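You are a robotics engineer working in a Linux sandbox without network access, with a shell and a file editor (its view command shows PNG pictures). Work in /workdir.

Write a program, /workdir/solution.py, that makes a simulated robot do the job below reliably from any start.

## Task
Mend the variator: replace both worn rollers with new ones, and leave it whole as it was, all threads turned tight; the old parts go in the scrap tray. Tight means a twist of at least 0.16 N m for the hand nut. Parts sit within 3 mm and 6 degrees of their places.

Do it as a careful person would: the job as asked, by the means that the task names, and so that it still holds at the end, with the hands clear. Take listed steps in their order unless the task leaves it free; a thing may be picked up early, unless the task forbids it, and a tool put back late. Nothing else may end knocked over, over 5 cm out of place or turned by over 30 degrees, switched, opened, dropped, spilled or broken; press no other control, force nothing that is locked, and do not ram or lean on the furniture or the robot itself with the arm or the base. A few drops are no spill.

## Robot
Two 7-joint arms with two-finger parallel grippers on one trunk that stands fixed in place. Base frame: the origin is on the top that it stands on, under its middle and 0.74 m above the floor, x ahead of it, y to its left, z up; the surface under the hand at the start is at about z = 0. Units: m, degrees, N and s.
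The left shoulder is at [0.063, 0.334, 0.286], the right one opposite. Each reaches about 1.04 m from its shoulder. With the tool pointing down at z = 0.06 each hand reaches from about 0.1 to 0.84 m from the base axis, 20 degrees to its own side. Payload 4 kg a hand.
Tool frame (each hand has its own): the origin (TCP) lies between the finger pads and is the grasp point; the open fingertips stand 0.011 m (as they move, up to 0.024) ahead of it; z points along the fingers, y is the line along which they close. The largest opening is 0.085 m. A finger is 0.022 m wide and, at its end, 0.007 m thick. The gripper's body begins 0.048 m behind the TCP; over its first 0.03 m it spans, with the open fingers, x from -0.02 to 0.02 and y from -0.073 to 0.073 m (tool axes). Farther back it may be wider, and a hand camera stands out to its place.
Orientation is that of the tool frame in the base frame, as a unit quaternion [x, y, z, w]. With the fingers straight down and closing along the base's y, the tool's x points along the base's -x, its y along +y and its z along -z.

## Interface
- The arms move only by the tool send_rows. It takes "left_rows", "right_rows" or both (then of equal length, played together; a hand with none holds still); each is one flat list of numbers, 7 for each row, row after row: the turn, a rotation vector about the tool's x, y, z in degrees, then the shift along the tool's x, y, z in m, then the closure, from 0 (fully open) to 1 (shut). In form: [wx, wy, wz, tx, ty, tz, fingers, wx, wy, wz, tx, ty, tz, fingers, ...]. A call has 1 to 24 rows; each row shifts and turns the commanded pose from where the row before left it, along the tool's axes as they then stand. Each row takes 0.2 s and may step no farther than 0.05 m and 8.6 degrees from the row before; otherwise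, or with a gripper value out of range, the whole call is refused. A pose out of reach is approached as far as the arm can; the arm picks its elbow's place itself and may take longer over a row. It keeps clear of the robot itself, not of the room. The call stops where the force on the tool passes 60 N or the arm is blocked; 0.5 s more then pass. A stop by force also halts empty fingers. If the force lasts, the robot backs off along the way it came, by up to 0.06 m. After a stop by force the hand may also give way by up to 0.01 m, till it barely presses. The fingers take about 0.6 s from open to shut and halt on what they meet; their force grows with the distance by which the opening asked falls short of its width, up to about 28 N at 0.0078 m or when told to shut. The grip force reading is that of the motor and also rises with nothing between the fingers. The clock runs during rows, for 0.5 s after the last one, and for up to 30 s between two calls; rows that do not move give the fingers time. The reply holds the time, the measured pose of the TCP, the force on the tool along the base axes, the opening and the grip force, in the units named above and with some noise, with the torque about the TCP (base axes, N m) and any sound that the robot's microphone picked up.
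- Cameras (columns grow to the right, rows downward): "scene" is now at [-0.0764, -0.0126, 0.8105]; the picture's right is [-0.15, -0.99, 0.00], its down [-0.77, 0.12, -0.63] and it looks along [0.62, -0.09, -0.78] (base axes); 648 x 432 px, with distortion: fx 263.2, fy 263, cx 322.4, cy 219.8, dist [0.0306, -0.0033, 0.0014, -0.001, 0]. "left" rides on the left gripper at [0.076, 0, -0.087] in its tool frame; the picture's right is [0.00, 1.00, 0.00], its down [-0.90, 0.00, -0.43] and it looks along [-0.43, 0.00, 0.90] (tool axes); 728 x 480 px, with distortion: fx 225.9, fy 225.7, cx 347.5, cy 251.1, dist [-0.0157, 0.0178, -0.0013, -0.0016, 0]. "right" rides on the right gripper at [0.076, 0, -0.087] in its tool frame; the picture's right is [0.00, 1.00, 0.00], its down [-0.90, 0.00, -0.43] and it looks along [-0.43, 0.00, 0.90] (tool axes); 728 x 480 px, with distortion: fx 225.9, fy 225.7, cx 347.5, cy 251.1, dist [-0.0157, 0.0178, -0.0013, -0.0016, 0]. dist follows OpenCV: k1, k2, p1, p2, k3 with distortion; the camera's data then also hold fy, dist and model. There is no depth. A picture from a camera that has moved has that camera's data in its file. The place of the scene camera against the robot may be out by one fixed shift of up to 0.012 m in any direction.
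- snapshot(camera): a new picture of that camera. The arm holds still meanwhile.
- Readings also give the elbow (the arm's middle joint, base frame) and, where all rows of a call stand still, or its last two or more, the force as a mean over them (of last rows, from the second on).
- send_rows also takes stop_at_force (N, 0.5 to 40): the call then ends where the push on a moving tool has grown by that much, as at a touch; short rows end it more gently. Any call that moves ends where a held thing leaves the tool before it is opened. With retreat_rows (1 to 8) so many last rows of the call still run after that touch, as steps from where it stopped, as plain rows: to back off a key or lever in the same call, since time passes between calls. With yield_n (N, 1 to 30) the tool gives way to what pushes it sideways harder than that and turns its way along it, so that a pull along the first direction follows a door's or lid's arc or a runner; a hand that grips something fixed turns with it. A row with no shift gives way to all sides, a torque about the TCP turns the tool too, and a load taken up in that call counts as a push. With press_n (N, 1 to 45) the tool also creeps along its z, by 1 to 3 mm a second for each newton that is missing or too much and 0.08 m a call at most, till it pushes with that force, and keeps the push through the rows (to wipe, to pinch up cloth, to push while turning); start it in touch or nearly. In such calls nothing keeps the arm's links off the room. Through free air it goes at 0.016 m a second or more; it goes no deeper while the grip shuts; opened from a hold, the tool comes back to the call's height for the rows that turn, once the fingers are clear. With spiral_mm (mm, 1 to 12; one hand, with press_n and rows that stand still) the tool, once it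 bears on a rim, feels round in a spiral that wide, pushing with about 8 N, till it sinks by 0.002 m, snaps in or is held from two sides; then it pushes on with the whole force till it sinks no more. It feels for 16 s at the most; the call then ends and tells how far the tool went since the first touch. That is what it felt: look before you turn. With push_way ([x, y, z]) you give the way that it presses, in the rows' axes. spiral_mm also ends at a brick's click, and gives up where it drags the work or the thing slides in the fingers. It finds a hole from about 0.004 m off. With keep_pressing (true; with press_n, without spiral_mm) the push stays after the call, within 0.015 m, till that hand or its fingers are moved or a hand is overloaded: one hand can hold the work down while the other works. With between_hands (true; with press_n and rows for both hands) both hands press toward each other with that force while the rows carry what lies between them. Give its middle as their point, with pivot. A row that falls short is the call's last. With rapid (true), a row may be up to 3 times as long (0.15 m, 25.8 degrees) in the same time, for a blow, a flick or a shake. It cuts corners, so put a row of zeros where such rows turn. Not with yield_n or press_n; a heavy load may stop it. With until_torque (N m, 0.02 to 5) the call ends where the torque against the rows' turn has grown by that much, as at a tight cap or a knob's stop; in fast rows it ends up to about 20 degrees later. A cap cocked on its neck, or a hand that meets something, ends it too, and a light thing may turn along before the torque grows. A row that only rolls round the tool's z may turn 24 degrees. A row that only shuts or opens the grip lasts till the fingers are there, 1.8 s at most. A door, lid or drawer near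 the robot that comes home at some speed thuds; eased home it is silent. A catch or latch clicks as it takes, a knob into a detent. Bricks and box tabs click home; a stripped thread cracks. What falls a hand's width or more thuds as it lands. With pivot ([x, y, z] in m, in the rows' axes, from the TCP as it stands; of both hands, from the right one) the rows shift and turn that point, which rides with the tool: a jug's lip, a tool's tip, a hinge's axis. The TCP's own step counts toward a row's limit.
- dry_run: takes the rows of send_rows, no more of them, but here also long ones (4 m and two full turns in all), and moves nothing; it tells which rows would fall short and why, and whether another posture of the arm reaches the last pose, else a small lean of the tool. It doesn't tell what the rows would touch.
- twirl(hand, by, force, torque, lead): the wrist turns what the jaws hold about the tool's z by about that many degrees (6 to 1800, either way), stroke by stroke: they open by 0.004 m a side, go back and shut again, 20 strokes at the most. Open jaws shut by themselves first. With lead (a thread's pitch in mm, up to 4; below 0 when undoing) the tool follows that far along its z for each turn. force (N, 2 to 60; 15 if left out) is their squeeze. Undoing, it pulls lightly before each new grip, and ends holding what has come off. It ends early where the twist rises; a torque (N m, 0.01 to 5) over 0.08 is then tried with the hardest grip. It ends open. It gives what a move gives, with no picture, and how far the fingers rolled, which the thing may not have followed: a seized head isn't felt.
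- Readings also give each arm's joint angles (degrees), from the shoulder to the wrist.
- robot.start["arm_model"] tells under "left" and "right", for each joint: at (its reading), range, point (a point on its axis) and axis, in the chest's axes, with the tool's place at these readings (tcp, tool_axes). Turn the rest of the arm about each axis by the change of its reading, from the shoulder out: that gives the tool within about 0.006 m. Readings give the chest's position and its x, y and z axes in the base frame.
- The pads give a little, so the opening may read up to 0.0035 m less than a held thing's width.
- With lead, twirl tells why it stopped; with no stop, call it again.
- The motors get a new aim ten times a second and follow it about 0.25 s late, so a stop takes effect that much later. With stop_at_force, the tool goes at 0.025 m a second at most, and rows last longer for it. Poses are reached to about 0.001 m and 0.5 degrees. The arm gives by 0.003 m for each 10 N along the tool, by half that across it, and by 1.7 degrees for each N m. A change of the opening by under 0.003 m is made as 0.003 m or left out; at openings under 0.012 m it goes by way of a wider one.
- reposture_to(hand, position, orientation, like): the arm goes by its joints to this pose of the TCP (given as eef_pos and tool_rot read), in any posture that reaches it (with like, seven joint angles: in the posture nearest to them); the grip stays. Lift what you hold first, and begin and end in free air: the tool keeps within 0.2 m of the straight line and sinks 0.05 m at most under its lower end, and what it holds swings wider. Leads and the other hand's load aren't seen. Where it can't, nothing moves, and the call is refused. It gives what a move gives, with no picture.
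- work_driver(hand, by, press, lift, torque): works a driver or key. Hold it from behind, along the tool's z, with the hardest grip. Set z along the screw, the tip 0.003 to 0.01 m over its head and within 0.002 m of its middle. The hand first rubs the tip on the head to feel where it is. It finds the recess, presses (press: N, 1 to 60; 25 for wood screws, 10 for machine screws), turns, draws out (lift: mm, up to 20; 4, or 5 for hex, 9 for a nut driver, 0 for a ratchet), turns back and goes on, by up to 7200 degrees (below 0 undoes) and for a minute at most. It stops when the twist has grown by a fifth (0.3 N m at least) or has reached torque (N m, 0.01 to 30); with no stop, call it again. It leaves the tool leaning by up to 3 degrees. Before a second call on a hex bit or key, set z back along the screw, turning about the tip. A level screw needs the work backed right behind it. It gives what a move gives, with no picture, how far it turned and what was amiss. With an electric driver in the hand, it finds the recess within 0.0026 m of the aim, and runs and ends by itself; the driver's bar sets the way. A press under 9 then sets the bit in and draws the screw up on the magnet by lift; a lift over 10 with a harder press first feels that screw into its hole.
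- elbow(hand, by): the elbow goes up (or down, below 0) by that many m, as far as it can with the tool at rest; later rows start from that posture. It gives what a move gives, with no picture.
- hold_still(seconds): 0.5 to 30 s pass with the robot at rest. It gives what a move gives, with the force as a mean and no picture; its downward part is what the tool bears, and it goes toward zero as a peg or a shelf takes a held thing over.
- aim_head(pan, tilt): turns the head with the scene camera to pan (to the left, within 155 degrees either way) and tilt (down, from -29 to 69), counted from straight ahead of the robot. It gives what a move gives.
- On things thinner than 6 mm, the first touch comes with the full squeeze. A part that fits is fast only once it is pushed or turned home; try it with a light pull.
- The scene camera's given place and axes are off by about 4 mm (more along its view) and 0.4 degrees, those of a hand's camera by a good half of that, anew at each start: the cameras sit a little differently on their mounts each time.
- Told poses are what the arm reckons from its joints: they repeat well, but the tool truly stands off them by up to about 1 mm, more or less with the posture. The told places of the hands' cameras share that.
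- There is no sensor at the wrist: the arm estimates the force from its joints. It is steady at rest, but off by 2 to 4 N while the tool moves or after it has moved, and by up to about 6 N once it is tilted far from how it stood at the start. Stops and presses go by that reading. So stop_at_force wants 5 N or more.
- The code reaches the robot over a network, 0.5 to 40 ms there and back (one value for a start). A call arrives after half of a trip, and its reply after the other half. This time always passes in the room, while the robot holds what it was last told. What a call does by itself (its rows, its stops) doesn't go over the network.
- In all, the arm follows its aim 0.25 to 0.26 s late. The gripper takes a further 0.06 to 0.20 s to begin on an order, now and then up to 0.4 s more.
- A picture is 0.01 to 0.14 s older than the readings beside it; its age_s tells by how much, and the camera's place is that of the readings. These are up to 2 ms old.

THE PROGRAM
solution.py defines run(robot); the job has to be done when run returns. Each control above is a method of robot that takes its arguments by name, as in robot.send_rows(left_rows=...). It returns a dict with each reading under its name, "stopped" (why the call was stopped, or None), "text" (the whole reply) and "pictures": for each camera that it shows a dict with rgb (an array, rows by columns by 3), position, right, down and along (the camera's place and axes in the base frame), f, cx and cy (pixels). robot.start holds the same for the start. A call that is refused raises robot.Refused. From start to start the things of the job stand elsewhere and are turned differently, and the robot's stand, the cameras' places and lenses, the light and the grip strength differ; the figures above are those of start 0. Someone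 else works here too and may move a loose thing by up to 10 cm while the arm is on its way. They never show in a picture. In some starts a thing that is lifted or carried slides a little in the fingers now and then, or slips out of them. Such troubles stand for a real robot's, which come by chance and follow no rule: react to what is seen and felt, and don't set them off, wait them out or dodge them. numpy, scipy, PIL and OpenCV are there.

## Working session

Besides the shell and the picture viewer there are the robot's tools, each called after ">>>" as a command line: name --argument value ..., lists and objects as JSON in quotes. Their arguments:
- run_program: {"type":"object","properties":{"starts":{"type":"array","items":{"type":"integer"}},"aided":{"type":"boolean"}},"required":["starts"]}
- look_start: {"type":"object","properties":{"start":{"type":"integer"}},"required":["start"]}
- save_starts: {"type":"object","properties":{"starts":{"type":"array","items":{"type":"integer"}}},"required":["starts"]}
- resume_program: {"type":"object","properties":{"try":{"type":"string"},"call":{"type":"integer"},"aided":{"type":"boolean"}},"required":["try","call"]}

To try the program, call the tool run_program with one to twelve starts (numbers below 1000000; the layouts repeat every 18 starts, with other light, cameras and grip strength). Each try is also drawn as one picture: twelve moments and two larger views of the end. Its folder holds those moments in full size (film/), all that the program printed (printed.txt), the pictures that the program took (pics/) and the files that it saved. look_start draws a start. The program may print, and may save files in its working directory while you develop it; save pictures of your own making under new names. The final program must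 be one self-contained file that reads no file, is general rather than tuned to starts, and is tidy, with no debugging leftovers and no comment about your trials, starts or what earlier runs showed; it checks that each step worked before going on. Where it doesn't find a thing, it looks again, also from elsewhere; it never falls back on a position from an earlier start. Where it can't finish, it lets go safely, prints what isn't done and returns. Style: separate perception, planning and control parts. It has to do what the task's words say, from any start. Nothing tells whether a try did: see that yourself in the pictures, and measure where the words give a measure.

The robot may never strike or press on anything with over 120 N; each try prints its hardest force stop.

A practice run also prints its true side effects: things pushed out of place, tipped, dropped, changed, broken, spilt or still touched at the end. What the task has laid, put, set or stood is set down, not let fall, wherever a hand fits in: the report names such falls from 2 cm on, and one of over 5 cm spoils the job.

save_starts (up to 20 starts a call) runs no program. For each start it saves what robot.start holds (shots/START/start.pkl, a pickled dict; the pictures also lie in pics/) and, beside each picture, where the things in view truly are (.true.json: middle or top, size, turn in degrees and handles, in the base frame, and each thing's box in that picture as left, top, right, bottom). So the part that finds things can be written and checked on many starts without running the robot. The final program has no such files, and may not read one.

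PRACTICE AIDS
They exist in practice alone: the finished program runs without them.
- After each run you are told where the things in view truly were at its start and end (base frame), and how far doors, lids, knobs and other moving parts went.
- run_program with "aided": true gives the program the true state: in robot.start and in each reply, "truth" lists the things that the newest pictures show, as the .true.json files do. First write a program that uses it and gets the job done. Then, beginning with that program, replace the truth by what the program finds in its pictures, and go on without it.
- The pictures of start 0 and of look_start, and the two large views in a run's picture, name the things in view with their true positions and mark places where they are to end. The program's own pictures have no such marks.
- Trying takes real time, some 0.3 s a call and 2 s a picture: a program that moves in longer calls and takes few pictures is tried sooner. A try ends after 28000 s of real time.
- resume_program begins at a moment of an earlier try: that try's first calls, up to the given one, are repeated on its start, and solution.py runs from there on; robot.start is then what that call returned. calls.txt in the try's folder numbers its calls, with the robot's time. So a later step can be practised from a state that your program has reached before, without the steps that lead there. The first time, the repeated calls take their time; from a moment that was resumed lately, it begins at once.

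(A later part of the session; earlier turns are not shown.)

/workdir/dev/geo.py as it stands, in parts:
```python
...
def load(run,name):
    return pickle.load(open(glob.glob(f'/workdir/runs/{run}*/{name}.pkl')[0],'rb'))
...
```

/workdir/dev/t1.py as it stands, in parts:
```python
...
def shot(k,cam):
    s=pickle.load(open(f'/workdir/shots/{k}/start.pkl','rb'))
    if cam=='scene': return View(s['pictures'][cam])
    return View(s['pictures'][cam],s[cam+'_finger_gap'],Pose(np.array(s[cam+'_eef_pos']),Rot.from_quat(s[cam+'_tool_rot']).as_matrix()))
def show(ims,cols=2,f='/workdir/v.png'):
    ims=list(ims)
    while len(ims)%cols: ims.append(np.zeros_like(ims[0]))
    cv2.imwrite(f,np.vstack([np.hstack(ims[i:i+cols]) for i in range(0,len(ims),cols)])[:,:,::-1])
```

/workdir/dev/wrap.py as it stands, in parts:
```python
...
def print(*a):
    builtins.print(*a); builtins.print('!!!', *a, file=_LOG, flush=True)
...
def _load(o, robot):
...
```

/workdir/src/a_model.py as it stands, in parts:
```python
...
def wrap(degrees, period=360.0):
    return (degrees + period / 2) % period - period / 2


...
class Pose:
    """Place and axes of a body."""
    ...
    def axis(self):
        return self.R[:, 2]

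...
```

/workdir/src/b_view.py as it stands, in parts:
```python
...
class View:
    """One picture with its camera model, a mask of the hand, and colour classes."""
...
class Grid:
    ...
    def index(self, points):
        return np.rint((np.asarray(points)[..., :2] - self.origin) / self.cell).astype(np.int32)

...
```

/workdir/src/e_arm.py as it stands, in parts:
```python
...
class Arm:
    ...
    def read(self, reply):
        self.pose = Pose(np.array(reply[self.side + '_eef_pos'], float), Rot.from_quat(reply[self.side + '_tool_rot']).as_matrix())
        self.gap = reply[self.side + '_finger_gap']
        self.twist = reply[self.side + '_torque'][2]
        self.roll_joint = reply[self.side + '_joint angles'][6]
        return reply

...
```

```bash
cd /workdir; sed -n 1,340p src/f_job.py
```

```text
# ======================================================================================
# The job
# ======================================================================================

WORK_YAW = -90.0            # the large parts come off and go on with the camera to the left
STROKE = 320.0              # the wrist's turn for one grip on the nut
NUT_OPENING = 0.047
TIGHT_LAG = 0.7             # degrees by which the wrist stays behind its aim once the nut is tight


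class Repair:
    """The steps of the job. Each looks before it acts, checks what it did, and tries again if need be."""

    def __init__(self, robot):
        self.robot = robot
        self.arm = Arm(robot, 'right')
        self.reach = self.arm.reach
        self.mount, self.gain = np.zeros(6), np.ones(3)
        self.bench = None
        self.posts = None       # bearing of a guide post of the pulley
        self.channels = []      # (bearing, kind of roller or None)
        self.worn_count = 0

    def steps(self):
        return [('find the variator', self.survey),
                ('undo the hand nut', lambda: self.take_off(NUT)),
                ('take the washer off', lambda: self.take_off(WASHER)),
                ('take the dust cover off', lambda: self.take_off(COVER)),
                ('take the ramp plate off', lambda: self.take_off(PLATE)),
                ('put the worn rollers in the scrap tray', self.scrap_worn_rollers),
                ('fit the new rollers', self.fit_new_rollers),
                ('put the ramp plate on', lambda: self.put_on(PLATE)),
                ('put the dust cover on', lambda: self.put_on(COVER)),
                ('put the washer on', lambda: self.put_on(WASHER)),
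                ('screw the hand nut tight', lambda: self.put_on(NUT)),
                ('check the whole', self.inspect)]

    # ---- looking and moving --------------------------------------------------------------

    def look(self):
        picture = self.robot.snapshot(camera='right')['pictures']['right']
        return View(picture, self.arm.gap, self.arm.pose, self.mount, self.gain)

    def go(self, goal, gap=None):
        """Bring the tool to a pose, clear of everything; an empty hand sets its opening on the way."""
        arm = self.arm
        body = hand_points(arm.gap if gap is None else max(gap, arm.gap))
        if arm.part is not None:
            body = np.vstack([body, arm.in_hand(body_points(arm.part))])
        elif gap is not None:
            arm.closure = closure(gap)
        arm.move(plan_route(self.reach, self.bench.relief(), body, arm.aim, goal), 0.04 if arm.part is None else 0.03)

    def look_over(self, point, height):
        self.go(plan_view(self.reach, point, height, self.arm.aim.yaw))
        return self.look()

    def rise(self, by):
        self.arm.move([self.arm.aim.raised(by)], 0.015)

    def recover(self, mishap):
        """Get clear after a mishap, and leave empty fingers open."""
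        print(f'Trying again: {mishap}.')
        if self.arm.part is None:
            self.arm.set_fingers(max(self.arm.gap + 0.008, ROLLER_OPENING))
        self.arm.follow([self.arm.aim.raised(0.02)], 0.01)

    def persist(self, action, tries=6):
        """Repeat an action until it tells that nothing is left to do."""
        trouble = 'it did not succeed'
        for _ in range(tries):
            try:
                if action():
                    return
            except Mishap as mishap:
                trouble = str(mishap)
                self.recover(mishap)
        raise Failure(trouble)

    # ---- finding things --------------------------------------------------------------------

    def first_sight(self):
        """Roughly where the variator is: from the first pictures, else by turning the head."""
        start = self.robot.start
        middle = self.reach.shoulder + [0.45, 0.15, 0]
        centre = find_variator([View(picture) for picture in start['pictures'].values()], middle, 0.5)
        for pan, tilt in ((-15, 50), (-40, 50), (15, 50), (-15, 65), (-15, 35)):
            if centre is None:
                self.robot.aim_head(pan=pan, tilt=tilt)
                centre = find_variator([View(self.robot.snapshot(camera='scene')['pictures']['scene'])], middle, 0.5)
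        return middle[:2] if centre is None else centre

    def survey(self):
        """Find the variator, the board, the tray and the new rollers, and calibrate the hand camera."""
        arm, centre = self.arm, self.first_sight()
        left = Arm(self.robot, 'left')
        if left.pose.p[1] < 0.14:
            left.follow([Tool(np.array([0.48, 0.15, 0.42]), left.aim.yaw)])
        arm.reposture(Tool(at(centre, 0.33), WORK_YAW))
        first = self.stroke_yaws(centre)[0]
        for shift in ((0, 0), (-0.06, 0.05), (0.05, -0.04), (-0.1, -0.05)):
            if shift != (0, 0):
                arm.move([arm.aim.at_height(0.33), Tool(at(centre + shift, 0.33), WORK_YAW)])
            views = [self.look()]
            self.gain = colour_gain(views[0], centre)
            views[0].adjust(self.mount, self.gain)
            seen = find_variator(views, centre, 0.35)
            if seen is None:
                continue
            centre = seen
            for offset, z, yaw in (((0.03, -0.05), 0.28, -170), ((-0.04, 0.0), 0.23, -250), ((0, 0), 0.21, first)):
                arm.move([Tool(at(centre + offset, z), yaw)])
                views.append(self.look())
            found = calibrate_camera(views, centre)
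            log('calibration', found)  # DEV
            if found is None:
                continue
            mount, centre = found
            for view in views:
                view.adjust(mount, self.gain)
            board = find_board(views, centre)
            if board is not None:
                self.mount, self.bench = mount, Bench(board, centre)
                self.bench.tray = find_tray(views[0], board, board.pose.p, board.half.max())
                for view in views[1::-1]:
                    for pose in find_rollers(view, NEW_ROLLER, board):
                        self.bench.note(NEW_ROLLER, pose)
                log('board', board.pose, board.half, board.leaflet, len(board.rails), 'tray', self.bench.tray, [p for _, p in self.bench.loose])  # DEV
                return
            for view in views:
                view.adjust(self.mount, self.gain)
        raise Failure('the variator and its board were not found')

    def viewpoints(self, near):
        """Views from above: first round a place, then all over the board."""
        board = self.bench.board
        long = board.pose.R[:, np.argmax(board.half)] * board.half.max()
        across = board.pose.R[:, np.argmin(board.half)] * board.half.min()
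        points = [board.pose.p + a * long + b * across for a in (0.55, -0.4, 0) for b in (0.4, -0.9)]
        for point in [near] + sorted(points, key=lambda p: apart(p, near)):
            yield self.look_over(point, 0.36)

    def see_variator(self, view):
        """Update the spindle's place from a view; tell whether it was seen."""
        bench = self.bench
        pose = find_round(view, COVER, COVER.seat, bench.centre, 0.12) if COVER in bench.stack else \
            find_round(view, PULLEY, PULLEY.seat, bench.centre, 0.12)
        if pose is not None:
            bench.centre = pose.p[:2] if NUT in bench.stack else find_spindle(view, pose.p)
        log('variator', pose, bench.centre)  # DEV
        return pose is not None

    def view_variator(self):
        """A view of the variator from above, with the spindle's place brought up to date."""
        for height in (0.29, 0.36, 0.30, 0.40):
            for _ in range(2):
                view = self.look_over(self.bench.centre, height)
                if not self.see_variator(view):
                    break
                if apart(view.camera.p, self.bench.centre) < 0.025:
                    return view
        raise Failure('the variator is no longer seen')

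    def is_on(self, view, part):
        """Whether a part sits on the spindle."""
        seated = upright(at(self.bench.centre, part.seat))
        if part is PLATE:
            return view.share('black', seated(revolve((0.033, 0.012), (0.045, 0.008)))) > 0.5 and plate_spin(view, seated) is not None
        pose, quality = fit_pose([view], part, seated, [0.0015, 0.0015, 0.0015, 1, 1, 0.01], (5, 3, 2))
        colour = view.share(part.colour, pose(revolve((0.8 * part.radius, part.rim))))
        log('is_on', part.name, pose, quality, colour)  # DEV
        return quality > 0.5 and colour > 0.4 and apart(pose.p, seated.p) < 0.003 and abs(pose.p[2] - part.seat) < 0.0035

    def sightings(self, view, part, near, half):
        """Poses of loose parts of a kind in a view."""
        bench = self.bench
        if part in ROLLERS:
            return [pose for pose in find_rollers(view, part, bench.board)
                    if apart(pose.p, near) < 1.5 * half and apart(pose.p, bench.centre) > 0.075 and not bench.in_tray(pose.p)]
        levels = [BOARD_Z, 0.0] + ([COVER.seat + COVER.rim + 0.001] if COVER in bench.stack and part is not COVER else [])
        for level in levels:
            pose = find_round(view, part, level, near, half)
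            if pose is None or bench.board.beyond(pose.p) > 0.12:
                continue
            on_variator = apart(pose.p, bench.centre) < COVER.radius
            if level == (levels[-1] if on_variator else bench.board.level(pose.p)) and (level > BOARD_Z) == on_variator:
                return [pose]
        return []

    def search(self, part, near):
        """Look for a loose part, from one place after another."""
        for view in self.viewpoints(near):
            poses = self.sightings(view, part, view.camera.p, 0.3)
            log('search', part.name, poses)  # DEV
            for pose in poses:
                self.bench.note(part, pose)
            if poses:
                return min(poses, key=lambda pose: apart(pose.p, near))
        raise Failure(f'no {part.name} was found')

    # ---- picking up and setting down -------------------------------------------------------

    def plan_grip(self, part, pose, yaw):
        planner = plan_roller_grip if part in ROLLERS else plan_round_grip
        return planner(self.bench, self.reach, part, pose, yaw)

    def pick_up(self, part):
        """Pick a loose part up, looking again from just above it. Gives the grip."""
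        arm, bench = self.arm, self.bench
        near = arm.pose.p
        for _ in range(8):
            yaw = arm.aim.yaw if part in ROLLERS else WORK_YAW
            known = [pose for other, pose in bench.loose if other is part and not bench.in_tray(pose.p)]
            known = known or [self.search(part, near)]
            plans = [(pose, self.plan_grip(part, pose, yaw)) for pose in known]
            pose, grip = min(plans, key=lambda p: (p[1] is None, p[1] is None or not p[1].by_faces, apart(p[0].p, near)))
            if grip is None:
                view = self.look_over(pose.p, 0.26)
            else:
                self.go(grip.tool.raised(HOVER), grip.opening)
                view = self.look()
            near = pose.p
            seen = min(self.sightings(view, part, near, 0.13), key=lambda s: apart(s.p, near), default=None)
            log('pick', part.name, pose, '->', seen, grip)  # DEV
            bench.forget(part, near)
            if seen is None:
                continue
            if part not in ROLLERS:
                seen = Pose(seen.p, seen.R @ turn('z', pose.spin))
            bench.note(part, seen)
            grip = self.plan_grip(part, seen, arm.aim.yaw)
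            if grip is None or not self.is_above(grip):
                continue
            over = grip.tool.raised(0.022)
            arm.closure = closure(grip.opening)
            arm.move([over])
            if arm.feel(grip.tool) and arm.pose.p[2] > grip.tool.p[2] + 0.003:
                raise Mishap(f'the fingers came down on something at the {part.name}')
            if not arm.take(part, seen, grip.width):
                raise Mishap(f'the fingers missed the {part.name}')
            bench.forget(part, seen.p)
            return grip
        raise Failure(f'no way was found to pick the {part.name} up')

    def is_above(self, grip):
        aim, goal = self.arm.aim, grip.tool.raised(HOVER)
        return np.linalg.norm(aim.p - goal.p) < 0.012 and abs(aim.yaw - goal.yaw) < 16 and abs(aim.lean - goal.lean) < 15

    def check_hold(self, view=None):
        """Measure how the part now sits in the fingers."""
        arm, view = self.arm, view or self.look()
        pose = fit_held(view, arm.part, arm.held)
        log('hold', arm.part.name, arm.in_hand, '->', pose and arm.pose.inverse() * pose)  # DEV
        if pose is not None:
            if arm.part is PLATE:
                spin = plate_spin(view, pose)
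                log('spin', spin, pose.spin)  # DEV
                if spin is not None:
                    pose = Pose(pose.p, pose.R @ turn('z', wrap(spin - 30 - pose.spin, 120)))
            arm.in_hand = arm.pose.inverse() * pose
        return pose is not None

    def set_down(self, tool, opening):
        """Lower the held part till it touches, near the height of this tool pose, and let go."""
        arm, part = self.arm, self.arm.part
        self.go(tool.raised(0.02))
        if arm.feel(tool.raised(-0.002)) and arm.pose.p[2] > tool.p[2] + 0.004:
            arm.feel(tool.raised(-0.002))
        pose = arm.held
        arm.release(opening)
        self.rise(0.03)
        return part, pose

    def park(self):
        """Set the held round part down on a free place of the board."""
        arm, part = self.arm, self.arm.part
        tool = plan_parking(self.bench, self.reach, part, WORK_YAW)
        log('park', part.name, tool)  # DEV
        if tool is None:
            raise Failure(f'there is no room for the {part.name}')
        _, pose = self.set_down(tool, part.width + 0.014)
        self.bench.note(part, upright(at(pose.p, BOARD_Z), pose.spin))

    # ---- taking the variator apart -----------------------------------------------------------

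    def take_off(self, part):
        self.persist(lambda: self.try_taking_off(part))

    def try_taking_off(self, part):
        arm, bench = self.arm, self.bench
        if arm.part is None and part not in bench.stack:
            if self.is_on(self.view_variator(), part):
                bench.stack.append(part)
            elif apart(self.search(part, arm.pose.p).p, bench.centre) < COVER.radius:
                self.pick_up(part)
            else:
                return True
        if part in bench.stack:
            self.unscrew_nut() if part is NUT else self.grip_on_spindle(part)
            bench.stack.remove(part)
            arm.move([arm.aim.at_height(SPINDLE_TOP + 0.012 + part.grip)], 0.01)
        self.park()
        return True

    def over_spindle(self, part, yaw, height):
        """Hover over the spindle with open fingers, and look that the part is there."""
        for _ in range(3):
            self.go(Tool(at(self.bench.centre, height), yaw), min(part.width + 0.014, NUT_OPENING))
            view = self.look()
            if not self.see_variator(view):
                view = self.view_variator()
            if apart(self.arm.pose.p, self.bench.centre) < 0.004:
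                if self.is_on(view, part):
                    return view
                raise Mishap(f'the {part.name} is not seen on the spindle')
        raise Mishap('the variator was not where it had been')

    def grip_on_spindle(self, part):
        arm, bench = self.arm, self.bench
        view = self.over_spindle(part, WORK_YAW, 0.205)
        pose = upright(at(bench.centre, part.seat))
        if part is PLATE:
            self.posts = plate_spin(view, pose)
            pose = upright(pose.p, self.posts - 30)
        tool = Tool(pose.p + part.grip * UP, WORK_YAW)
        arm.move([tool.at_height(SPINDLE_TOP + 0.03), tool.raised(0.018)], 0.02)
        if arm.feel(tool) and arm.pose.p[2] > tool.p[2] + 0.003:
            raise Mishap(f'the fingers came down on the {part.name}')
        if not arm.take(part, pose, part.width):
            raise Mishap(f'the fingers missed the {part.name}')

    def stroke_yaws(self, centre):
        """The two ends of a stroke of the wrist."""
        middle = self.reach.middle_yaw(at(centre, 0))
        return middle - STROKE / 2, middle + STROKE / 2

    def regrip_nut(self, yaw, base):
        """Open the fingers and turn them to a yaw, round the nut whose underside is at `base`."""
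```

```bash
cd /workdir; sed -n 341,700p src/f_job.py; cat build.py dev/wrap.py dev/t1.py
```

```text
        arm = self.arm
        arm.part = None
        if not arm.roll(yaw - arm.aim.yaw, NUT_OPENING):
            raise Mishap('the wrist was stopped at the nut')
        tool = Tool(at(self.bench.centre, base + NUT.grip), yaw)
        if np.linalg.norm(arm.pose.p - tool.p) > 0.0008:
            arm.move([tool])

    def nut_comes_free(self):
        """Pull lightly at the nut."""
        start = self.arm.aim
        if not self.arm.feel(start.raised(0.004), step=0.001):
            return True
        self.arm.follow([start])
        return False

    def unscrew_nut(self, base=NUT.seat):
        arm = self.arm
        first, _ = self.stroke_yaws(self.bench.centre)
        if base == NUT.seat:
            self.over_spindle(NUT, first, 0.21)
            tool = Tool(at(self.bench.centre, base + NUT.grip), first)
            arm.move([tool.raised(0.022)])
            if arm.feel(tool):
                raise Mishap('the fingers came down on the hand nut')
        for stroke in range(12):
            if stroke or base != NUT.seat:
                self.regrip_nut(first, base)
            arm.roll(STROKE, 0, THREAD_PITCH)
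            if abs(arm.gap - NUT.width) > 0.003:
                raise Mishap('the fingers lost the hand nut')
            base = min(base + THREAD_PITCH * (arm.aim.yaw - first) / 360, SPINDLE_TOP + 0.001)
            if base > SPINDLE_TOP - 0.002 and self.nut_comes_free():
                arm.hold(NUT, upright(arm.pose.p - NUT.grip * UP), NUT.width)
                return
        raise Failure('the hand nut does not come off')

    # ---- the rollers -----------------------------------------------------------------------

    def read_channels(self):
        """Look into the open pulley; note each channel's bearing and what it holds."""
        view = self.view_variator()
        pulley = find_round(view, PULLEY, PULLEY.seat, self.bench.centre, 0.01)
        self.pulley = self.bench.centre if pulley is None else pulley.p[:2]
        spin = pulley_spin(view, self.pulley)
        self.posts += wrap(spin + 30 - self.posts, 60)
        self.channels = [(spin + 60 * k, channel_content(view, self.pulley, spin + 60 * k)) for k in range(CHANNELS)]
        log('channels', self.pulley, spin, self.posts, [p and p.name for _, p in self.channels])  # DEV
        return view

    def channel_tool(self, angle, tips):
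        """The tool pose over a channel, closing across it, with shut fingertips at this height."""
        p = at(channel_pose(self.pulley, angle).p, tips + tip_reach(NEW_ROLLER.width))
        middle = self.reach.middle_yaw(p)
        return Tool(p, middle + wrap(angle - middle, 180))

    def lift_roller(self, part, angle):
        """Take a roller out of its channel, by as much of its faces as stands over the walls."""
        arm = self.arm
        tips = WALL_Z + 0.002
        self.go(self.channel_tool(angle, 0.13), ROLLER_OPENING)
        arm.move([self.channel_tool(angle, tips + 0.012)])
        for _ in range(4):
            if arm.feel(self.channel_tool(angle, tips)) and arm.pose.p[2] > self.channel_tool(angle, tips + 0.004).p[2]:
                raise Mishap('the fingers came down on the pulley')
            if arm.take(part, channel_pose(self.pulley, angle), part.width):
                self.rise(0.03)
                return
            tips += 0.0015 if arm.gap > part.width else -0.0015
            arm.set_fingers(ROLLER_OPENING)
        raise Mishap(f'the fingers missed the {part.name}')

    def see_tray(self, view):
        """Update the tray's pose and what lies in it from a view; tell whether it was seen."""
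        bench = self.bench
        near = bench.board.pose.p if bench.tray is None else bench.tray.p
        tray = find_tray(view, bench.board, near, 0.4 if bench.tray is None else 0.13)
        if tray is not None:
            bench.loose = [(part, pose) for part, pose in bench.loose if not bench.in_tray(pose.p)]
            bench.tray = tray
            for pose in scrap_in_tray(view, tray):
                bench.note(WORN_ROLLER, pose)
        log('tray', tray, [pose for _, pose in bench.loose if bench.in_tray(pose.p)])  # DEV
        return tray is not None

    def find_the_tray(self):
        near = self.bench.board.pose.p if self.bench.tray is None else self.bench.tray.p
        if not any(self.see_tray(view) for view in self.viewpoints(near)):
            raise Failure('the scrap tray was not found')

    def scrapped(self):
        return sum(part is WORN_ROLLER and self.bench.in_tray(pose.p) for part, pose in self.bench.loose)

    def scrap_held(self):
        """Lay the held roller in the scrap tray."""
        arm, bench = self.arm, self.bench
        if bench.tray is None:
            self.find_the_tray()
        for _ in range(4):
            tool = plan_scrapping(bench, self.reach, arm.part, arm.in_hand)
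            if tool is not None:
                self.go(tool.raised(0.075))
                view = self.look()
                self.check_hold(view)
            if tool is None or not self.see_tray(view):
                self.find_the_tray()
                continue
            tool = plan_scrapping(bench, self.reach, arm.part, arm.in_hand)
            log('scrap at', tool)  # DEV
            if tool is not None and apart(tool.p, arm.aim.p) < 0.05:
                bench.note(*self.set_down(tool, arm.width + 0.009))
                return
        raise Failure('no way was found into the scrap tray')

    def scrap_worn_rollers(self):
        self.persist(self.scrap_one, tries=12)

    def scrap_one(self):
        if self.arm.part is None:
            self.read_channels()
            worn = [angle for angle, part in self.channels if part is WORN_ROLLER]
            self.worn_count = max(self.worn_count, sum(part is not NEW_ROLLER for _, part in self.channels))
            if not self.worn_count:
                raise Mishap('no worn roller is seen')
            if worn:
                self.lift_roller(WORN_ROLLER, worn[0])
            elif self.scrapped() < self.worn_count:
                self.pick_up(WORN_ROLLER)
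            else:
                return True
        self.scrap_held()
        return False

    def fetch_new_roller(self):
        """End with a new roller held by its faces; one that stands or lies badly is first laid elsewhere."""
        arm, bench = self.arm, self.bench
        for _ in range(6):
            if arm.part is None and self.pick_up(NEW_ROLLER).by_faces:
                return
            if abs(arm.in_hand.axis[1]) > 0.9:
                return
            tip_over = arm.held.tilt < 45 and arm.aim.lean < -15
            tool = plan_relay(bench, self.reach, NEW_ROLLER, arm.in_hand, arm.aim, arm.aim.lean + TIP_OVER * tip_over)
            log('relay', tool)  # DEV
            if tool is None:
                raise Failure('there is no room to lay a roller down')
            _, pose = self.set_down(tool, ROLLER_OPENING + 0.005)
            place = at(pose.p, BOARD_Z + NEW_ROLLER.radius)
            bench.note(NEW_ROLLER, lying(place, bearing(pose.axis)) if pose.tilt > 45 else upright(place - 0.0025 * UP))
        raise Failure('a new roller could not be brought into a good grip')

    def fit_new_rollers(self):
        self.persist(self.fit_one, tries=12)

    def fit_one(self):
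        arm = self.arm
        if arm.part is None:
            if not self.channels:
                self.read_channels()
            if all(part is NEW_ROLLER for _, part in self.channels):
                return True
        self.channels = []
        self.fetch_new_roller()
        self.check_hold(self.read_channels())
        empty = [angle for angle, part in self.channels if part is None]
        self.channels = []
        if not empty:
            raise Failure('no empty channel is seen')
        tool = self.channel_tool(empty[0], WALL_Z + 0.0015)
        offset = (tool.pose * arm.in_hand).p - channel_pose(self.pulley, empty[0]).p - 0.0015 * heading(empty[0])
        tool = Tool(tool.p - at(offset, min(offset[2], 0)), tool.yaw)
        self.go(tool.raised(0.035))
        arm.move([tool.raised(0.016)])
        if arm.feel(tool) and arm.pose.p[2] > tool.p[2] + 0.004:
            raise Mishap('the new roller did not go into its channel')
        arm.release(ROLLER_OPENING)
        self.rise(0.03)
        return False

    # ---- building the variator up ----------------------------------------------------------

    def put_on(self, part):
        self.attempt = 0
        self.persist(lambda: self.try_putting_on(part), tries=10)

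    def seating_tool(self, part, yaw, base):
        """The tool pose that holds the part level on the spindle's axis, its underside at `base`."""
        in_hand = self.arm.in_hand
        tipped = math.degrees(math.atan2(-in_hand.axis[0], -in_hand.axis[2])) if in_hand.axis[2] < 0 else 0.0
        tool = Tool(np.zeros(3), yaw, -tipped if abs(tipped) > 1.5 else 0.0)
        return Tool(at(self.bench.centre, base) - (tool.pose * in_hand).p, tool.yaw, tool.lean)

    def seating_yaw(self, part):
        """The yaw that gives the part the turn it had; the plate's shoes have to meet the posts."""
        arm = self.arm
        if part is NUT:
            return self.stroke_yaws(self.bench.centre)[1]
        change = wrap(self.posts - 30 - arm.held.spin, 120) if part is PLATE else -arm.held.spin
        tool = self.reach.tool(at(self.bench.centre, 0.2), arm.aim.yaw + change)
        return tool.yaw if self.reach.allows(tool) else tool.yaw + math.copysign(120, WORK_YAW - tool.yaw)

    def try_putting_on(self, part):
        arm, bench = self.arm, self.bench
        self.attempt += 1
        if arm.part is None:
            if self.attempt > 1 and self.is_on(self.view_variator(), part):
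                bench.stack.append(part)
                return True
            self.pick_up(part)
        elif self.attempt % 2:
            self.see_variator(self.look_over(bench.centre + 0.035 * heading(arm.aim.yaw)[:2], 0.31))
        self.go(self.seating_tool(part, self.seating_yaw(part), SPINDLE_TOP + 0.014))
        view = self.look()
        self.check_hold(view)
        if part in (WASHER, NUT):
            self.see_variator(view)
        yaw = self.seating_yaw(part)
        arm.move([self.seating_tool(part, yaw, SPINDLE_TOP + 0.006)])
        if part is NUT:
            self.screw_on_nut(yaw)
        else:
            self.lower_onto_seat(part, yaw)
        bench.stack.append(part)
        arm.move([arm.aim.at_height(0.205)], 0.02)
        view = self.look()
        if not (self.see_variator(view) and self.is_on(view, part)) and not self.is_on(self.view_variator(), part):
            bench.stack.remove(part)
            raise Mishap(f'the {part.name} is not seen in its place')
        return True

    def lower_onto_seat(self, part, yaw):
        arm = self.arm
        seat = self.seating_tool(part, yaw, part.seat)
        for _ in range(2):
            touched = arm.feel(seat.raised(-0.004))
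            log('seat', part.name, touched, arm.pose.p - seat.p)  # DEV
            if touched and arm.pose.p[2] < seat.p[2] + 0.002:
                arm.release(part.width + 0.014)
                return
        arm.move([seat.raised(SPINDLE_TOP + 0.012 - part.seat)], 0.01)
        raise Mishap(f'the {part.name} did not come down on its seat')

    def screw_on_nut(self, yaw):
        arm = self.arm
        first, last = self.stroke_yaws(self.bench.centre)
        on_tip = self.seating_tool(NUT, yaw, SPINDLE_TOP - 0.001)
        touched = arm.feel(on_tip.raised(-0.004), step=0.002)
        log('nut touch', touched, arm.pose.p - on_tip.p)  # DEV
        if not touched:
            raise Mishap('the hand nut did not meet the spindle')
        base = SPINDLE_TOP - 0.001
        low = arm.pose.p[2] - on_tip.p[2]
        turns = np.linspace(0, STROKE, 24)[1:]
        arm.follow([self.seating_tool(NUT, yaw - a, base + low - THREAD_PITCH * a / 360) for a in turns])
        base -= THREAD_PITCH * STROKE / 360
        if self.nut_comes_free():
            raise Mishap('the thread did not take')
        for _ in range(14):
            self.regrip_nut(last, base)
            free = arm.roll(-STROKE, 0, THREAD_PITCH, until_torque=0.25)
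            base = max(base - THREAD_PITCH * (last - arm.aim.yaw) / 360, NUT.seat)
            log('stroke', free, arm.aim.yaw, arm.measured().yaw - arm.aim.yaw, arm.twist, base)  # DEV
            if abs(arm.gap - NUT.width) > 0.003:
                raise Failure('the fingers lost the hand nut')
            if free and arm.measured().yaw - arm.aim.yaw < TIGHT_LAG:
                continue
            if arm.aim.yaw < first + 50:
                self.regrip_nut(first + 90, base)
            if self.tighten():
                if base > NUT.seat + 0.004:
                    self.unscrew_nut(base)
                    raise Mishap('the hand nut jammed on its way down')
                arm.release(NUT_OPENING)
                return
        raise Failure('the hand nut does not get tight')

    def tighten(self):
        """Turn on slowly; the nut is tight when the wrist twice running stays well behind its aim."""
        arm, held_back = self.arm, 0
        for _ in range(6):
            arm.roll(-8, 0, per_row=3)
            lag = arm.measured().yaw - arm.aim.yaw
            log('tighten', lag, arm.twist)  # DEV
            held_back = held_back + 1 if lag > TIGHT_LAG else 0
            if held_back == 2:
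                return True
        return False

    # ---- the end ---------------------------------------------------------------------------

    def inspect(self):
        """See that the variator is whole and the old rollers are in the tray."""
        view = self.view_variator()
        if not (self.is_on(view, COVER) and self.is_on(view, NUT)):
            raise Failure('the variator does not look whole')
        self.persist(self.tidy_one)

    def tidy_one(self):
        if self.arm.part is None:
            self.find_the_tray()
            if self.scrapped() >= self.worn_count:
                return True
            self.pick_up(WORN_ROLLER)
        self.scrap_held()
        return False

    def withdraw(self):
        """Set down whatever is still held, and bring the hand clear."""
        arm = self.arm
        try:
            if arm.part in ROLLERS:
                tool = plan_relay(self.bench, self.reach, arm.part, arm.in_hand, arm.aim, 0.0)
                self.set_down(tool or arm.aim, ROLLER_OPENING + 0.005)
            elif arm.part is not None:
                self.park()
        except Failure as failure:
            print(f'The part in the hand could not be set down: {failure}.')
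        if arm.part is None and arm.closure > closure(arm.gap + 0.004):
            arm.set_fingers(arm.gap + 0.012)
        high = arm.aim.at_height(max(arm.aim.p[2], 0.25))
        arm.follow([high if self.reach.allows(high, 175) else self.reach.gate(high)], 0.02)


def run(robot):
    repair = Repair(robot)
    steps = repair.steps()
    for number, (name, step) in enumerate(steps):
        if skip(repair, number):  # DEV
            continue  # DEV
        try:
            step()
        except (Failure, robot.Refused) as trouble:
            repair.withdraw()
            print(f'Could not {name}: {trouble}. Not done:', '; '.join(name for name, _ in steps[number:]) + '.')
            return
    repair.withdraw()
    print('The variator is mended.')
"""build.py final | dev [--until N] [--from RUN STEP]"""
import sys,glob,pickle,base64,zlib
src=''.join(open(f).read() for f in sorted(glob.glob('/workdir/src/[a-z]_*.py')))
a=sys.argv[1:]
if a[0]=='final':
    out=''.join(l for l in src.splitlines(True) if not l.rstrip().endswith('# DEV'))
else:
    s0,s1,state,call=0,99,'',0
    if '--until' in a: s1=int(a[a.index('--until')+1])
    if '--from' in a:
        run,s0=a[a.index('--from')+1],int(a[a.index('--from')+2])
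        d=glob.glob(f'/workdir/runs/{run}*')[0]
        state=open(f'{d}/state{s0}.txt').read(); call=pickle.loads(zlib.decompress(base64.b64decode(state)))['call']
        print('resume',d.split('/')[-1],'call',call)
    out=src+f'\nSTEP0,STEP1,CALL0,STATE={s0},{s1},{call},{state!r}\n'+open('/workdir/dev/wrap.py').read()
open('/workdir/solution.py','w').write(out); compile(out,'s','exec'); print(len(out.splitlines()),'lines')


# ---------------- dev wrapper ----------------
import pickle, base64, time, traceback, builtins, zlib
np.set_printoptions(suppress=True, linewidth=250, precision=4)
_LOG = open('log.txt', 'w')
def _fmt(x):
    if isinstance(x, Pose): return f'<{np.round(x.p*1000,1).tolist()} ax{np.round(np.degrees(x.axis[:2]),1).tolist()} sp{x.spin:.1f}>'
    if isinstance(x, Tool): return f'T<{np.round(x.p*1000,1).tolist()} y{x.yaw:.1f} l{x.lean:.1f}>'
    if isinstance(x, Grip): return f'G({_fmt(x.tool)} faces={x.by_faces})'
    if isinstance(x, np.ndarray): return str(np.round(x * 1000, 1).tolist())
    if isinstance(x, (list, tuple)): return '[' + ' '.join(_fmt(y) for y in x) + ']'
    if isinstance(x, float): return f'{x:.4g}'
    return str(x)
def log(*a): builtins.print('   ', *[_fmt(x) for x in a], file=_LOG, flush=True)
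def print(*a):
    builtins.print(*a); builtins.print('!!!', *a, file=_LOG, flush=True)
class _Spy:
    def __init__(s, robot):
        s._r = robot; s.n = CALL0; s.start = robot.start; s.Refused = robot.Refused; s.truth = {}; s.cpu = time.process_time()
        s.out = open('replies.pkl', 'wb'); pickle.dump(('start', {}, s._plain(robot.start)), s.out)
    def _plain(s, rep):
        rep = dict(rep)
        rep['pictures'] = {k: {**v, 'rgb': None, 'png': cv2.imencode('.png', v['rgb'])[1]} for k, v in (rep.get('pictures') or {}).items()}
        return rep
    def __getattr__(s, name):
        f = getattr(s._r, name)
        def call(**kw):
            cpu = time.process_time() - s.cpu
            rep = f(**kw); s.n += 1
            pickle.dump((name, kw, s._plain(rep)), s.out); s.out.flush()
            rows = kw.get('right_rows') or kw.get('left_rows') or []
            opts = ' '.join(f'{k[:5]}={v}' for k, v in kw.items() if k in ('stop_at_force', 'until_torque'))
            extra = [l for l in rep['text'].split('\n') if any(w in l for w in ('sound', 'heard', 'out of reach'))]
            if name != 'snapshot': R = Rot.from_quat(rep['right_tool_rot']).as_matrix(); j = rep['right_joint angles']
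            if name == 'snapshot': builtins.print(f'{s.n} snap', f'cpu{cpu:.1f}' if cpu > 0.4 else '', file=_LOG)
            else: builtins.print(f"{s.n} {rep['clock']:.1f} {name[:4]} {len(rows)//7 or ''} {opts} {np.round(np.array(rep['right_eef_pos'])*1000,1).tolist()} y{bearing(R[:,1])-90:.1f} g{rep['right_finger_gap']*1000:.1f} F{rep['right_ft_force']} Tz{rep['right_torque'][2]} j{j[2]:.0f},{j[6]:.0f}",
                           f'cpu{cpu:.1f}' if cpu > 0.4 else '', (rep['stopped'] or '')[:70], *[e[:150] for e in extra], file=_LOG, flush=True)
            t = rep.get('truth')
            if name == 'snapshot' and t:
                for x in (t.get('things', t) if isinstance(t, dict) else t):
                    line = f"{x['name']} {np.round(np.array(x.get('centre', x.get('top', [0,0,0])))*1000).astype(int).tolist()} yaw {x.get('yaw')} tilt {x.get('tilt')}"
                    if line not in s.truth and s.truth.get('on'): builtins.print('      T', line, file=_LOG)
                    s.truth[line] = 1
                s.truth['on'] = 1
            s.cpu = time.process_time()
            return rep
        return call
def _dump(o):
    if isinstance(o, Part): return ('@part', o.name)
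    if isinstance(o, (Pose, Tool, Board, Reach, Arm, Bench)):
        d = {k: _dump(v) for k, v in vars(o).items() if k not in ('robot', 'bare', 'grid')}
        return ('@' + type(o).__name__, d)
    if isinstance(o, (list, tuple)): return ('@seq', type(o) is tuple, [_dump(x) for x in o])
    return o
def _load(o, robot):
    if isinstance(o, tuple):
        if o[0] == '@part': return next(p for p in globals().values() if isinstance(p, Part) and p.name == o[1])
        if o[0] == '@seq': r = [_load(x, robot) for x in o[2]]; return tuple(r) if o[1] else r
        d = {k: _load(v, robot) for k, v in o[1].items()}; cls = globals()[o[0][1:]]
        x = Bench(d['board'], d['centre']) if cls is Bench else cls.__new__(cls)
        vars(x).update(d)
        if cls is Arm: x.robot = robot
        return x
    return o
def skip(repair, number):
    if number < STEP0: return True
    if number > STEP1: raise SystemExit
    if number == STEP0 and STATE:
        vars(repair).update({k: _load(v, repair.robot) for k, v in pickle.loads(zlib.decompress(base64.b64decode(STATE)))['vars'].items()})
    state = {'vars': {k: _dump(v) for k, v in vars(repair).items() if k != 'robot'}, 'call': repair.robot.n, 'start': {k: repair.robot.start[k] for k in ('arm_model', 'chest position')}}
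    open(f'state{number}.txt', 'wb').write(base64.b64encode(zlib.compress(pickle.dumps(state))))
    builtins.print(f'=== step {number} {repair.steps()[number][0]} (after call {repair.robot.n})', file=_LOG, flush=True)
    return False
_run = run
def run(robot):
    spy = _Spy(robot)
    if STATE: spy.start = {**pickle.loads(zlib.decompress(base64.b64decode(STATE)))['start'], **robot.start}
    try: _run(spy)
    except SystemExit: pass
    except Exception:
        traceback.print_exc(file=_LOG); _LOG.flush(); raise
import sys,glob,pickle
exec(''.join(open(f).read() for f in sorted(glob.glob('/workdir/src/[a-f]_*.py'))))
np.set_printoptions(suppress=True, linewidth=200, precision=2)
CAL=np.load('/workdir/dev/cal0.npy')
GAPS={'005f0':0.044,'005g':0.0355,'005g2':0.0355,'005h':0.05,'005h2':0.05,'006w0':0.034,'006w1':0.034,'006w2':0.05,'006c0':0.05,'006c1':0.05,'006c2':0.028,'006c3':0.028,'006c4':0.028,'006c5':0.028,'006r0':0.05,'006r1':0.05,'006r2':0.05,'006r3':0.05,'007p0':0.03,'007p1':0.03,'007p2':0.05}
def old(run,name,cal=CAL):
    d=pickle.load(open(glob.glob(f'/workdir/runs/{run}*/{name}.pkl')[0],'rb'))
    v=View(d['pic'],d.get('gap',GAPS.get(run+name,0.085)),Pose(np.array(d['p']),Rot.from_quat(d['q']).as_matrix()),cal); v.truth=d.get('truth'); v.name=run+name
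    return v
def shot(k,cam):
    s=pickle.load(open(f'/workdir/shots/{k}/start.pkl','rb'))
    if cam=='scene': return View(s['pictures'][cam])
    return View(s['pictures'][cam],s[cam+'_finger_gap'],Pose(np.array(s[cam+'_eef_pos']),Rot.from_quat(s[cam+'_tool_rot']).as_matrix()))
def show(ims,cols=2,f='/workdir/v.png'):
    ims=list(ims)
    while len(ims)%cols: ims.append(np.zeros_like(ims[0]))
    cv2.imwrite(f,np.vstack([np.hstack(ims[i:i+cols]) for i in range(0,len(ims),cols)])[:,:,::-1])
```

```bash
cd /workdir; cat >> dev/t1.py <<'EOF'
def log(*a): pass
def replies(run):
    f=open(glob.glob(f'/workdir/runs/{run}*/replies.pkl')[0],'rb'); out=[]
    while True:
        try: out.append(pickle.load(f))
        except Exception: break
    return out
def state(run,n):
    import base64,zlib
    W=open('/workdir/dev/wrap.py').read(); exec(W[W.index('def _load'):W.index('def skip')],globals())
    d=glob.glob(f'/workdir/runs/{run}*')[0]
    st=pickle.loads(zlib.decompress(base64.b64decode(open(f'{d}/state{n}.txt').read())))
    class S: pass
    s=S(); vars(s).update({k:_load(v,None) for k,v in st['vars'].items()}); s.call=st['call']; return s
def views(run,mount=None,gain=None,call0=0):
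    """{call number: View} of all right-hand snapshots of a run"""
    if mount is None:
        d=glob.glob(f'/workdir/runs/{run}*')[0]
        ns=[int(f.split('state')[-1][:-4]) for f in glob.glob(d+'/state*.txt')]
        s=state(run,max(ns)); mount,gain=s.mount,s.gain; call0=state(run,min(ns)).call
    out={}; last=None
    for n,(name,kw,rep) in enumerate(replies(run)):
        if 'right_eef_pos' in rep: last=rep
        if name=='snapshot' and kw['camera']=='right':
            pic=dict(rep['pictures']['right']); pic['rgb']=cv2.imdecode(pic['png'],1)
            v=View(pic,last['right_finger_gap'],Pose(np.array(last['right_eef_pos']),Rot.from_quat(last['right_tool_rot']).as_matrix()),mount,gain)
            v.truth=rep.get('truth'); out[n+call0]=v
    return out
def label(im,t):
    im=im.copy(); cv2.putText(im,str(t),(5,22),0,0.7,(255,0,0),2); return im
def P(p): return None if p is None else f'<{np.round(p.p*1000,1).tolist()} ax{np.round(np.degrees(p.axis[:2]),1).tolist()} sp{p.spin:.1f}>'
EOF
cat > /tmp/a.py <<'EOF'
exec(open('/workdir/dev/t1.py').read())
V=views('013'); print(list(V))
show([label(V[k].rgb,k) for k in (3,5,7,9)],2,'/workdir/v1.png')
show([label(V[k].rgb,k) for k in list(V)[-9:-5]],2,'/workdir/v2.png')
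EOF
python /tmp/a.py; ls runs
```

```text
[3, 5, 7, 9, 11, 40, 50, 60, 70, 77, 79, 81, 83, 85, 87, 89, 91]
002_start0
003_start0
004_start0
005_start0
006_start0
007_start0
008_start0
009_start0
010_start0
010_start18
011_start0
011_start1
012_start0
012_start1
013_start0
```

View /workdir/v1.png

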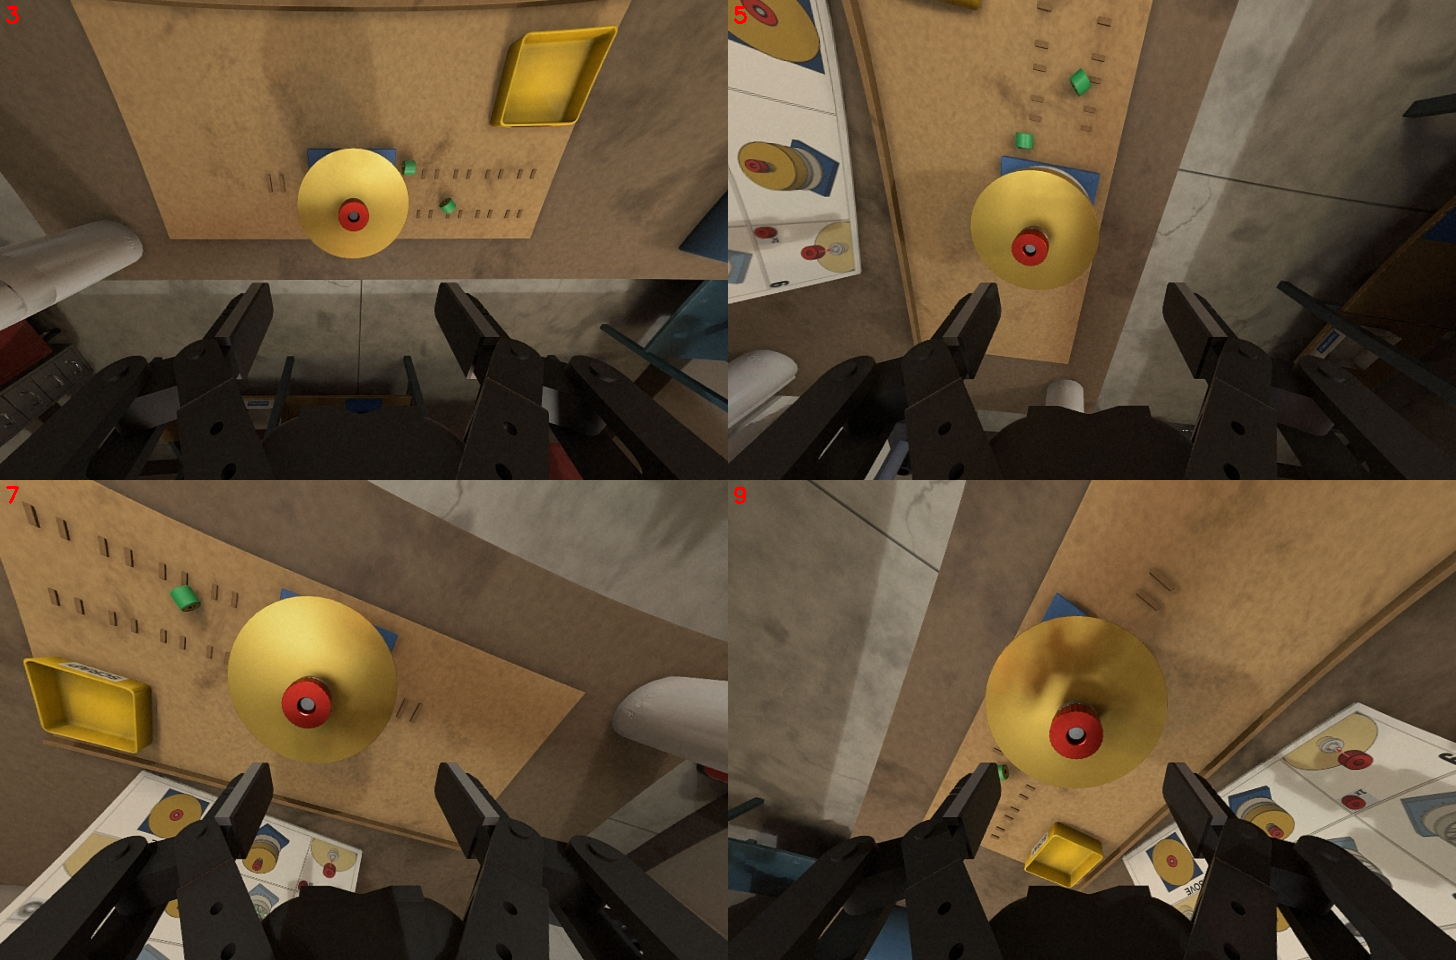

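View /workdir/v2.png

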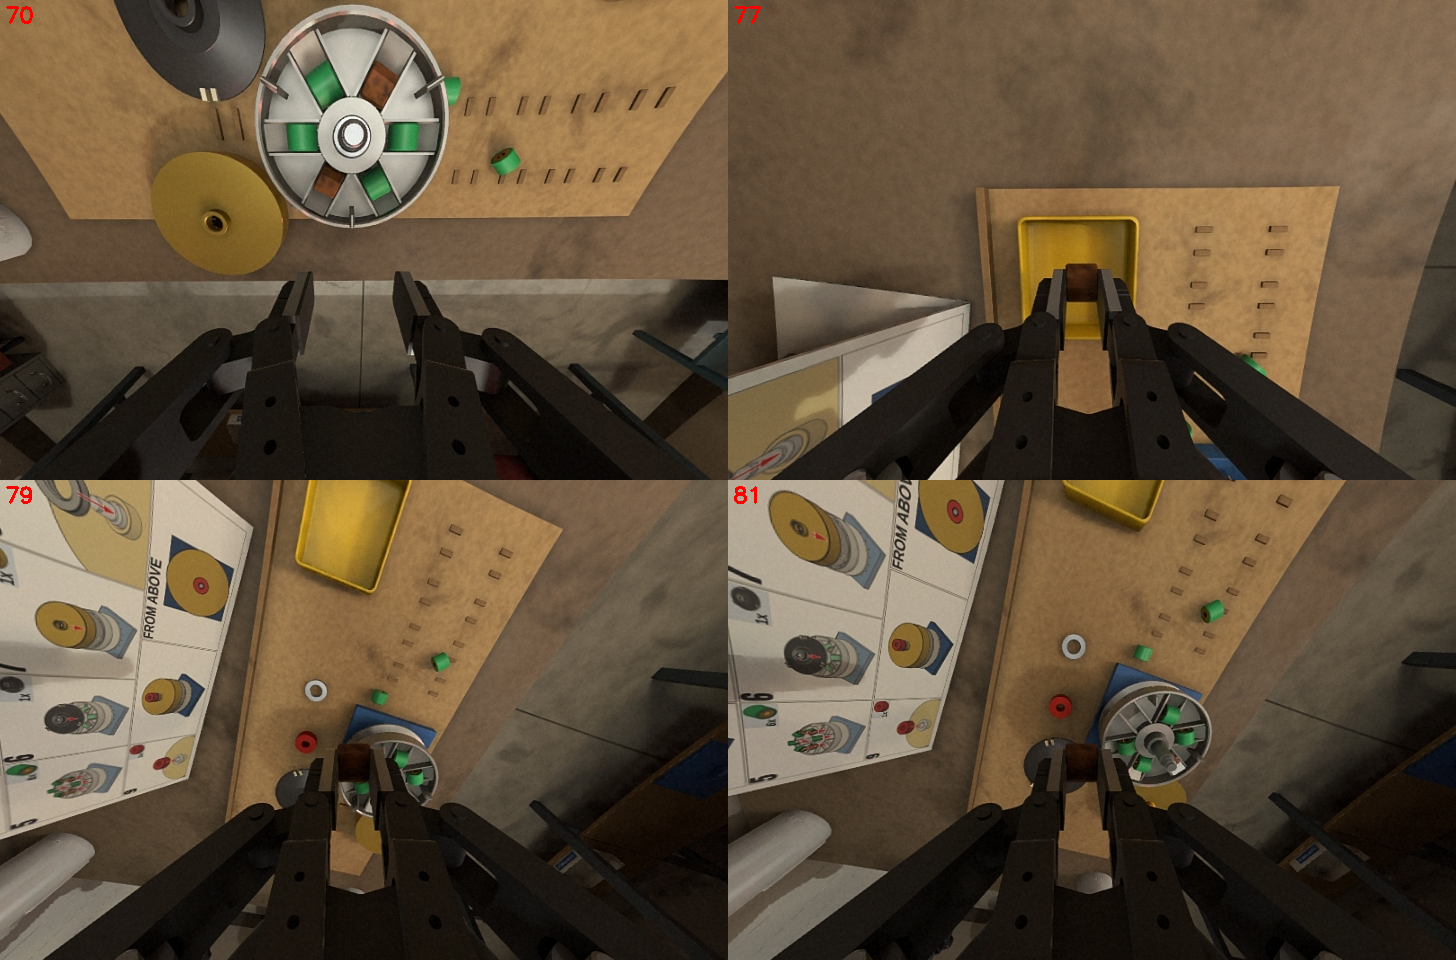

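```bash
cd /workdir; ls shots | tr '\n' ' '; cat > /tmp/a.py <<'EOF'
exec(open('/workdir/dev/t1.py').read())
import os
ks=sorted(int(k) for k in os.listdir('/workdir/shots'))[:20]
show([label(cv2.resize(shot(k,'right').rgb,None,fx=0.5,fy=0.5,interpolation=cv2.INTER_AREA),k) for k in ks],4,'/workdir/v1.png')
EOF
python /tmp/a.py
```

```text
0 1 10 11 12 13 14 15 16 17 2 3 4 5 6 7 8 9 
```

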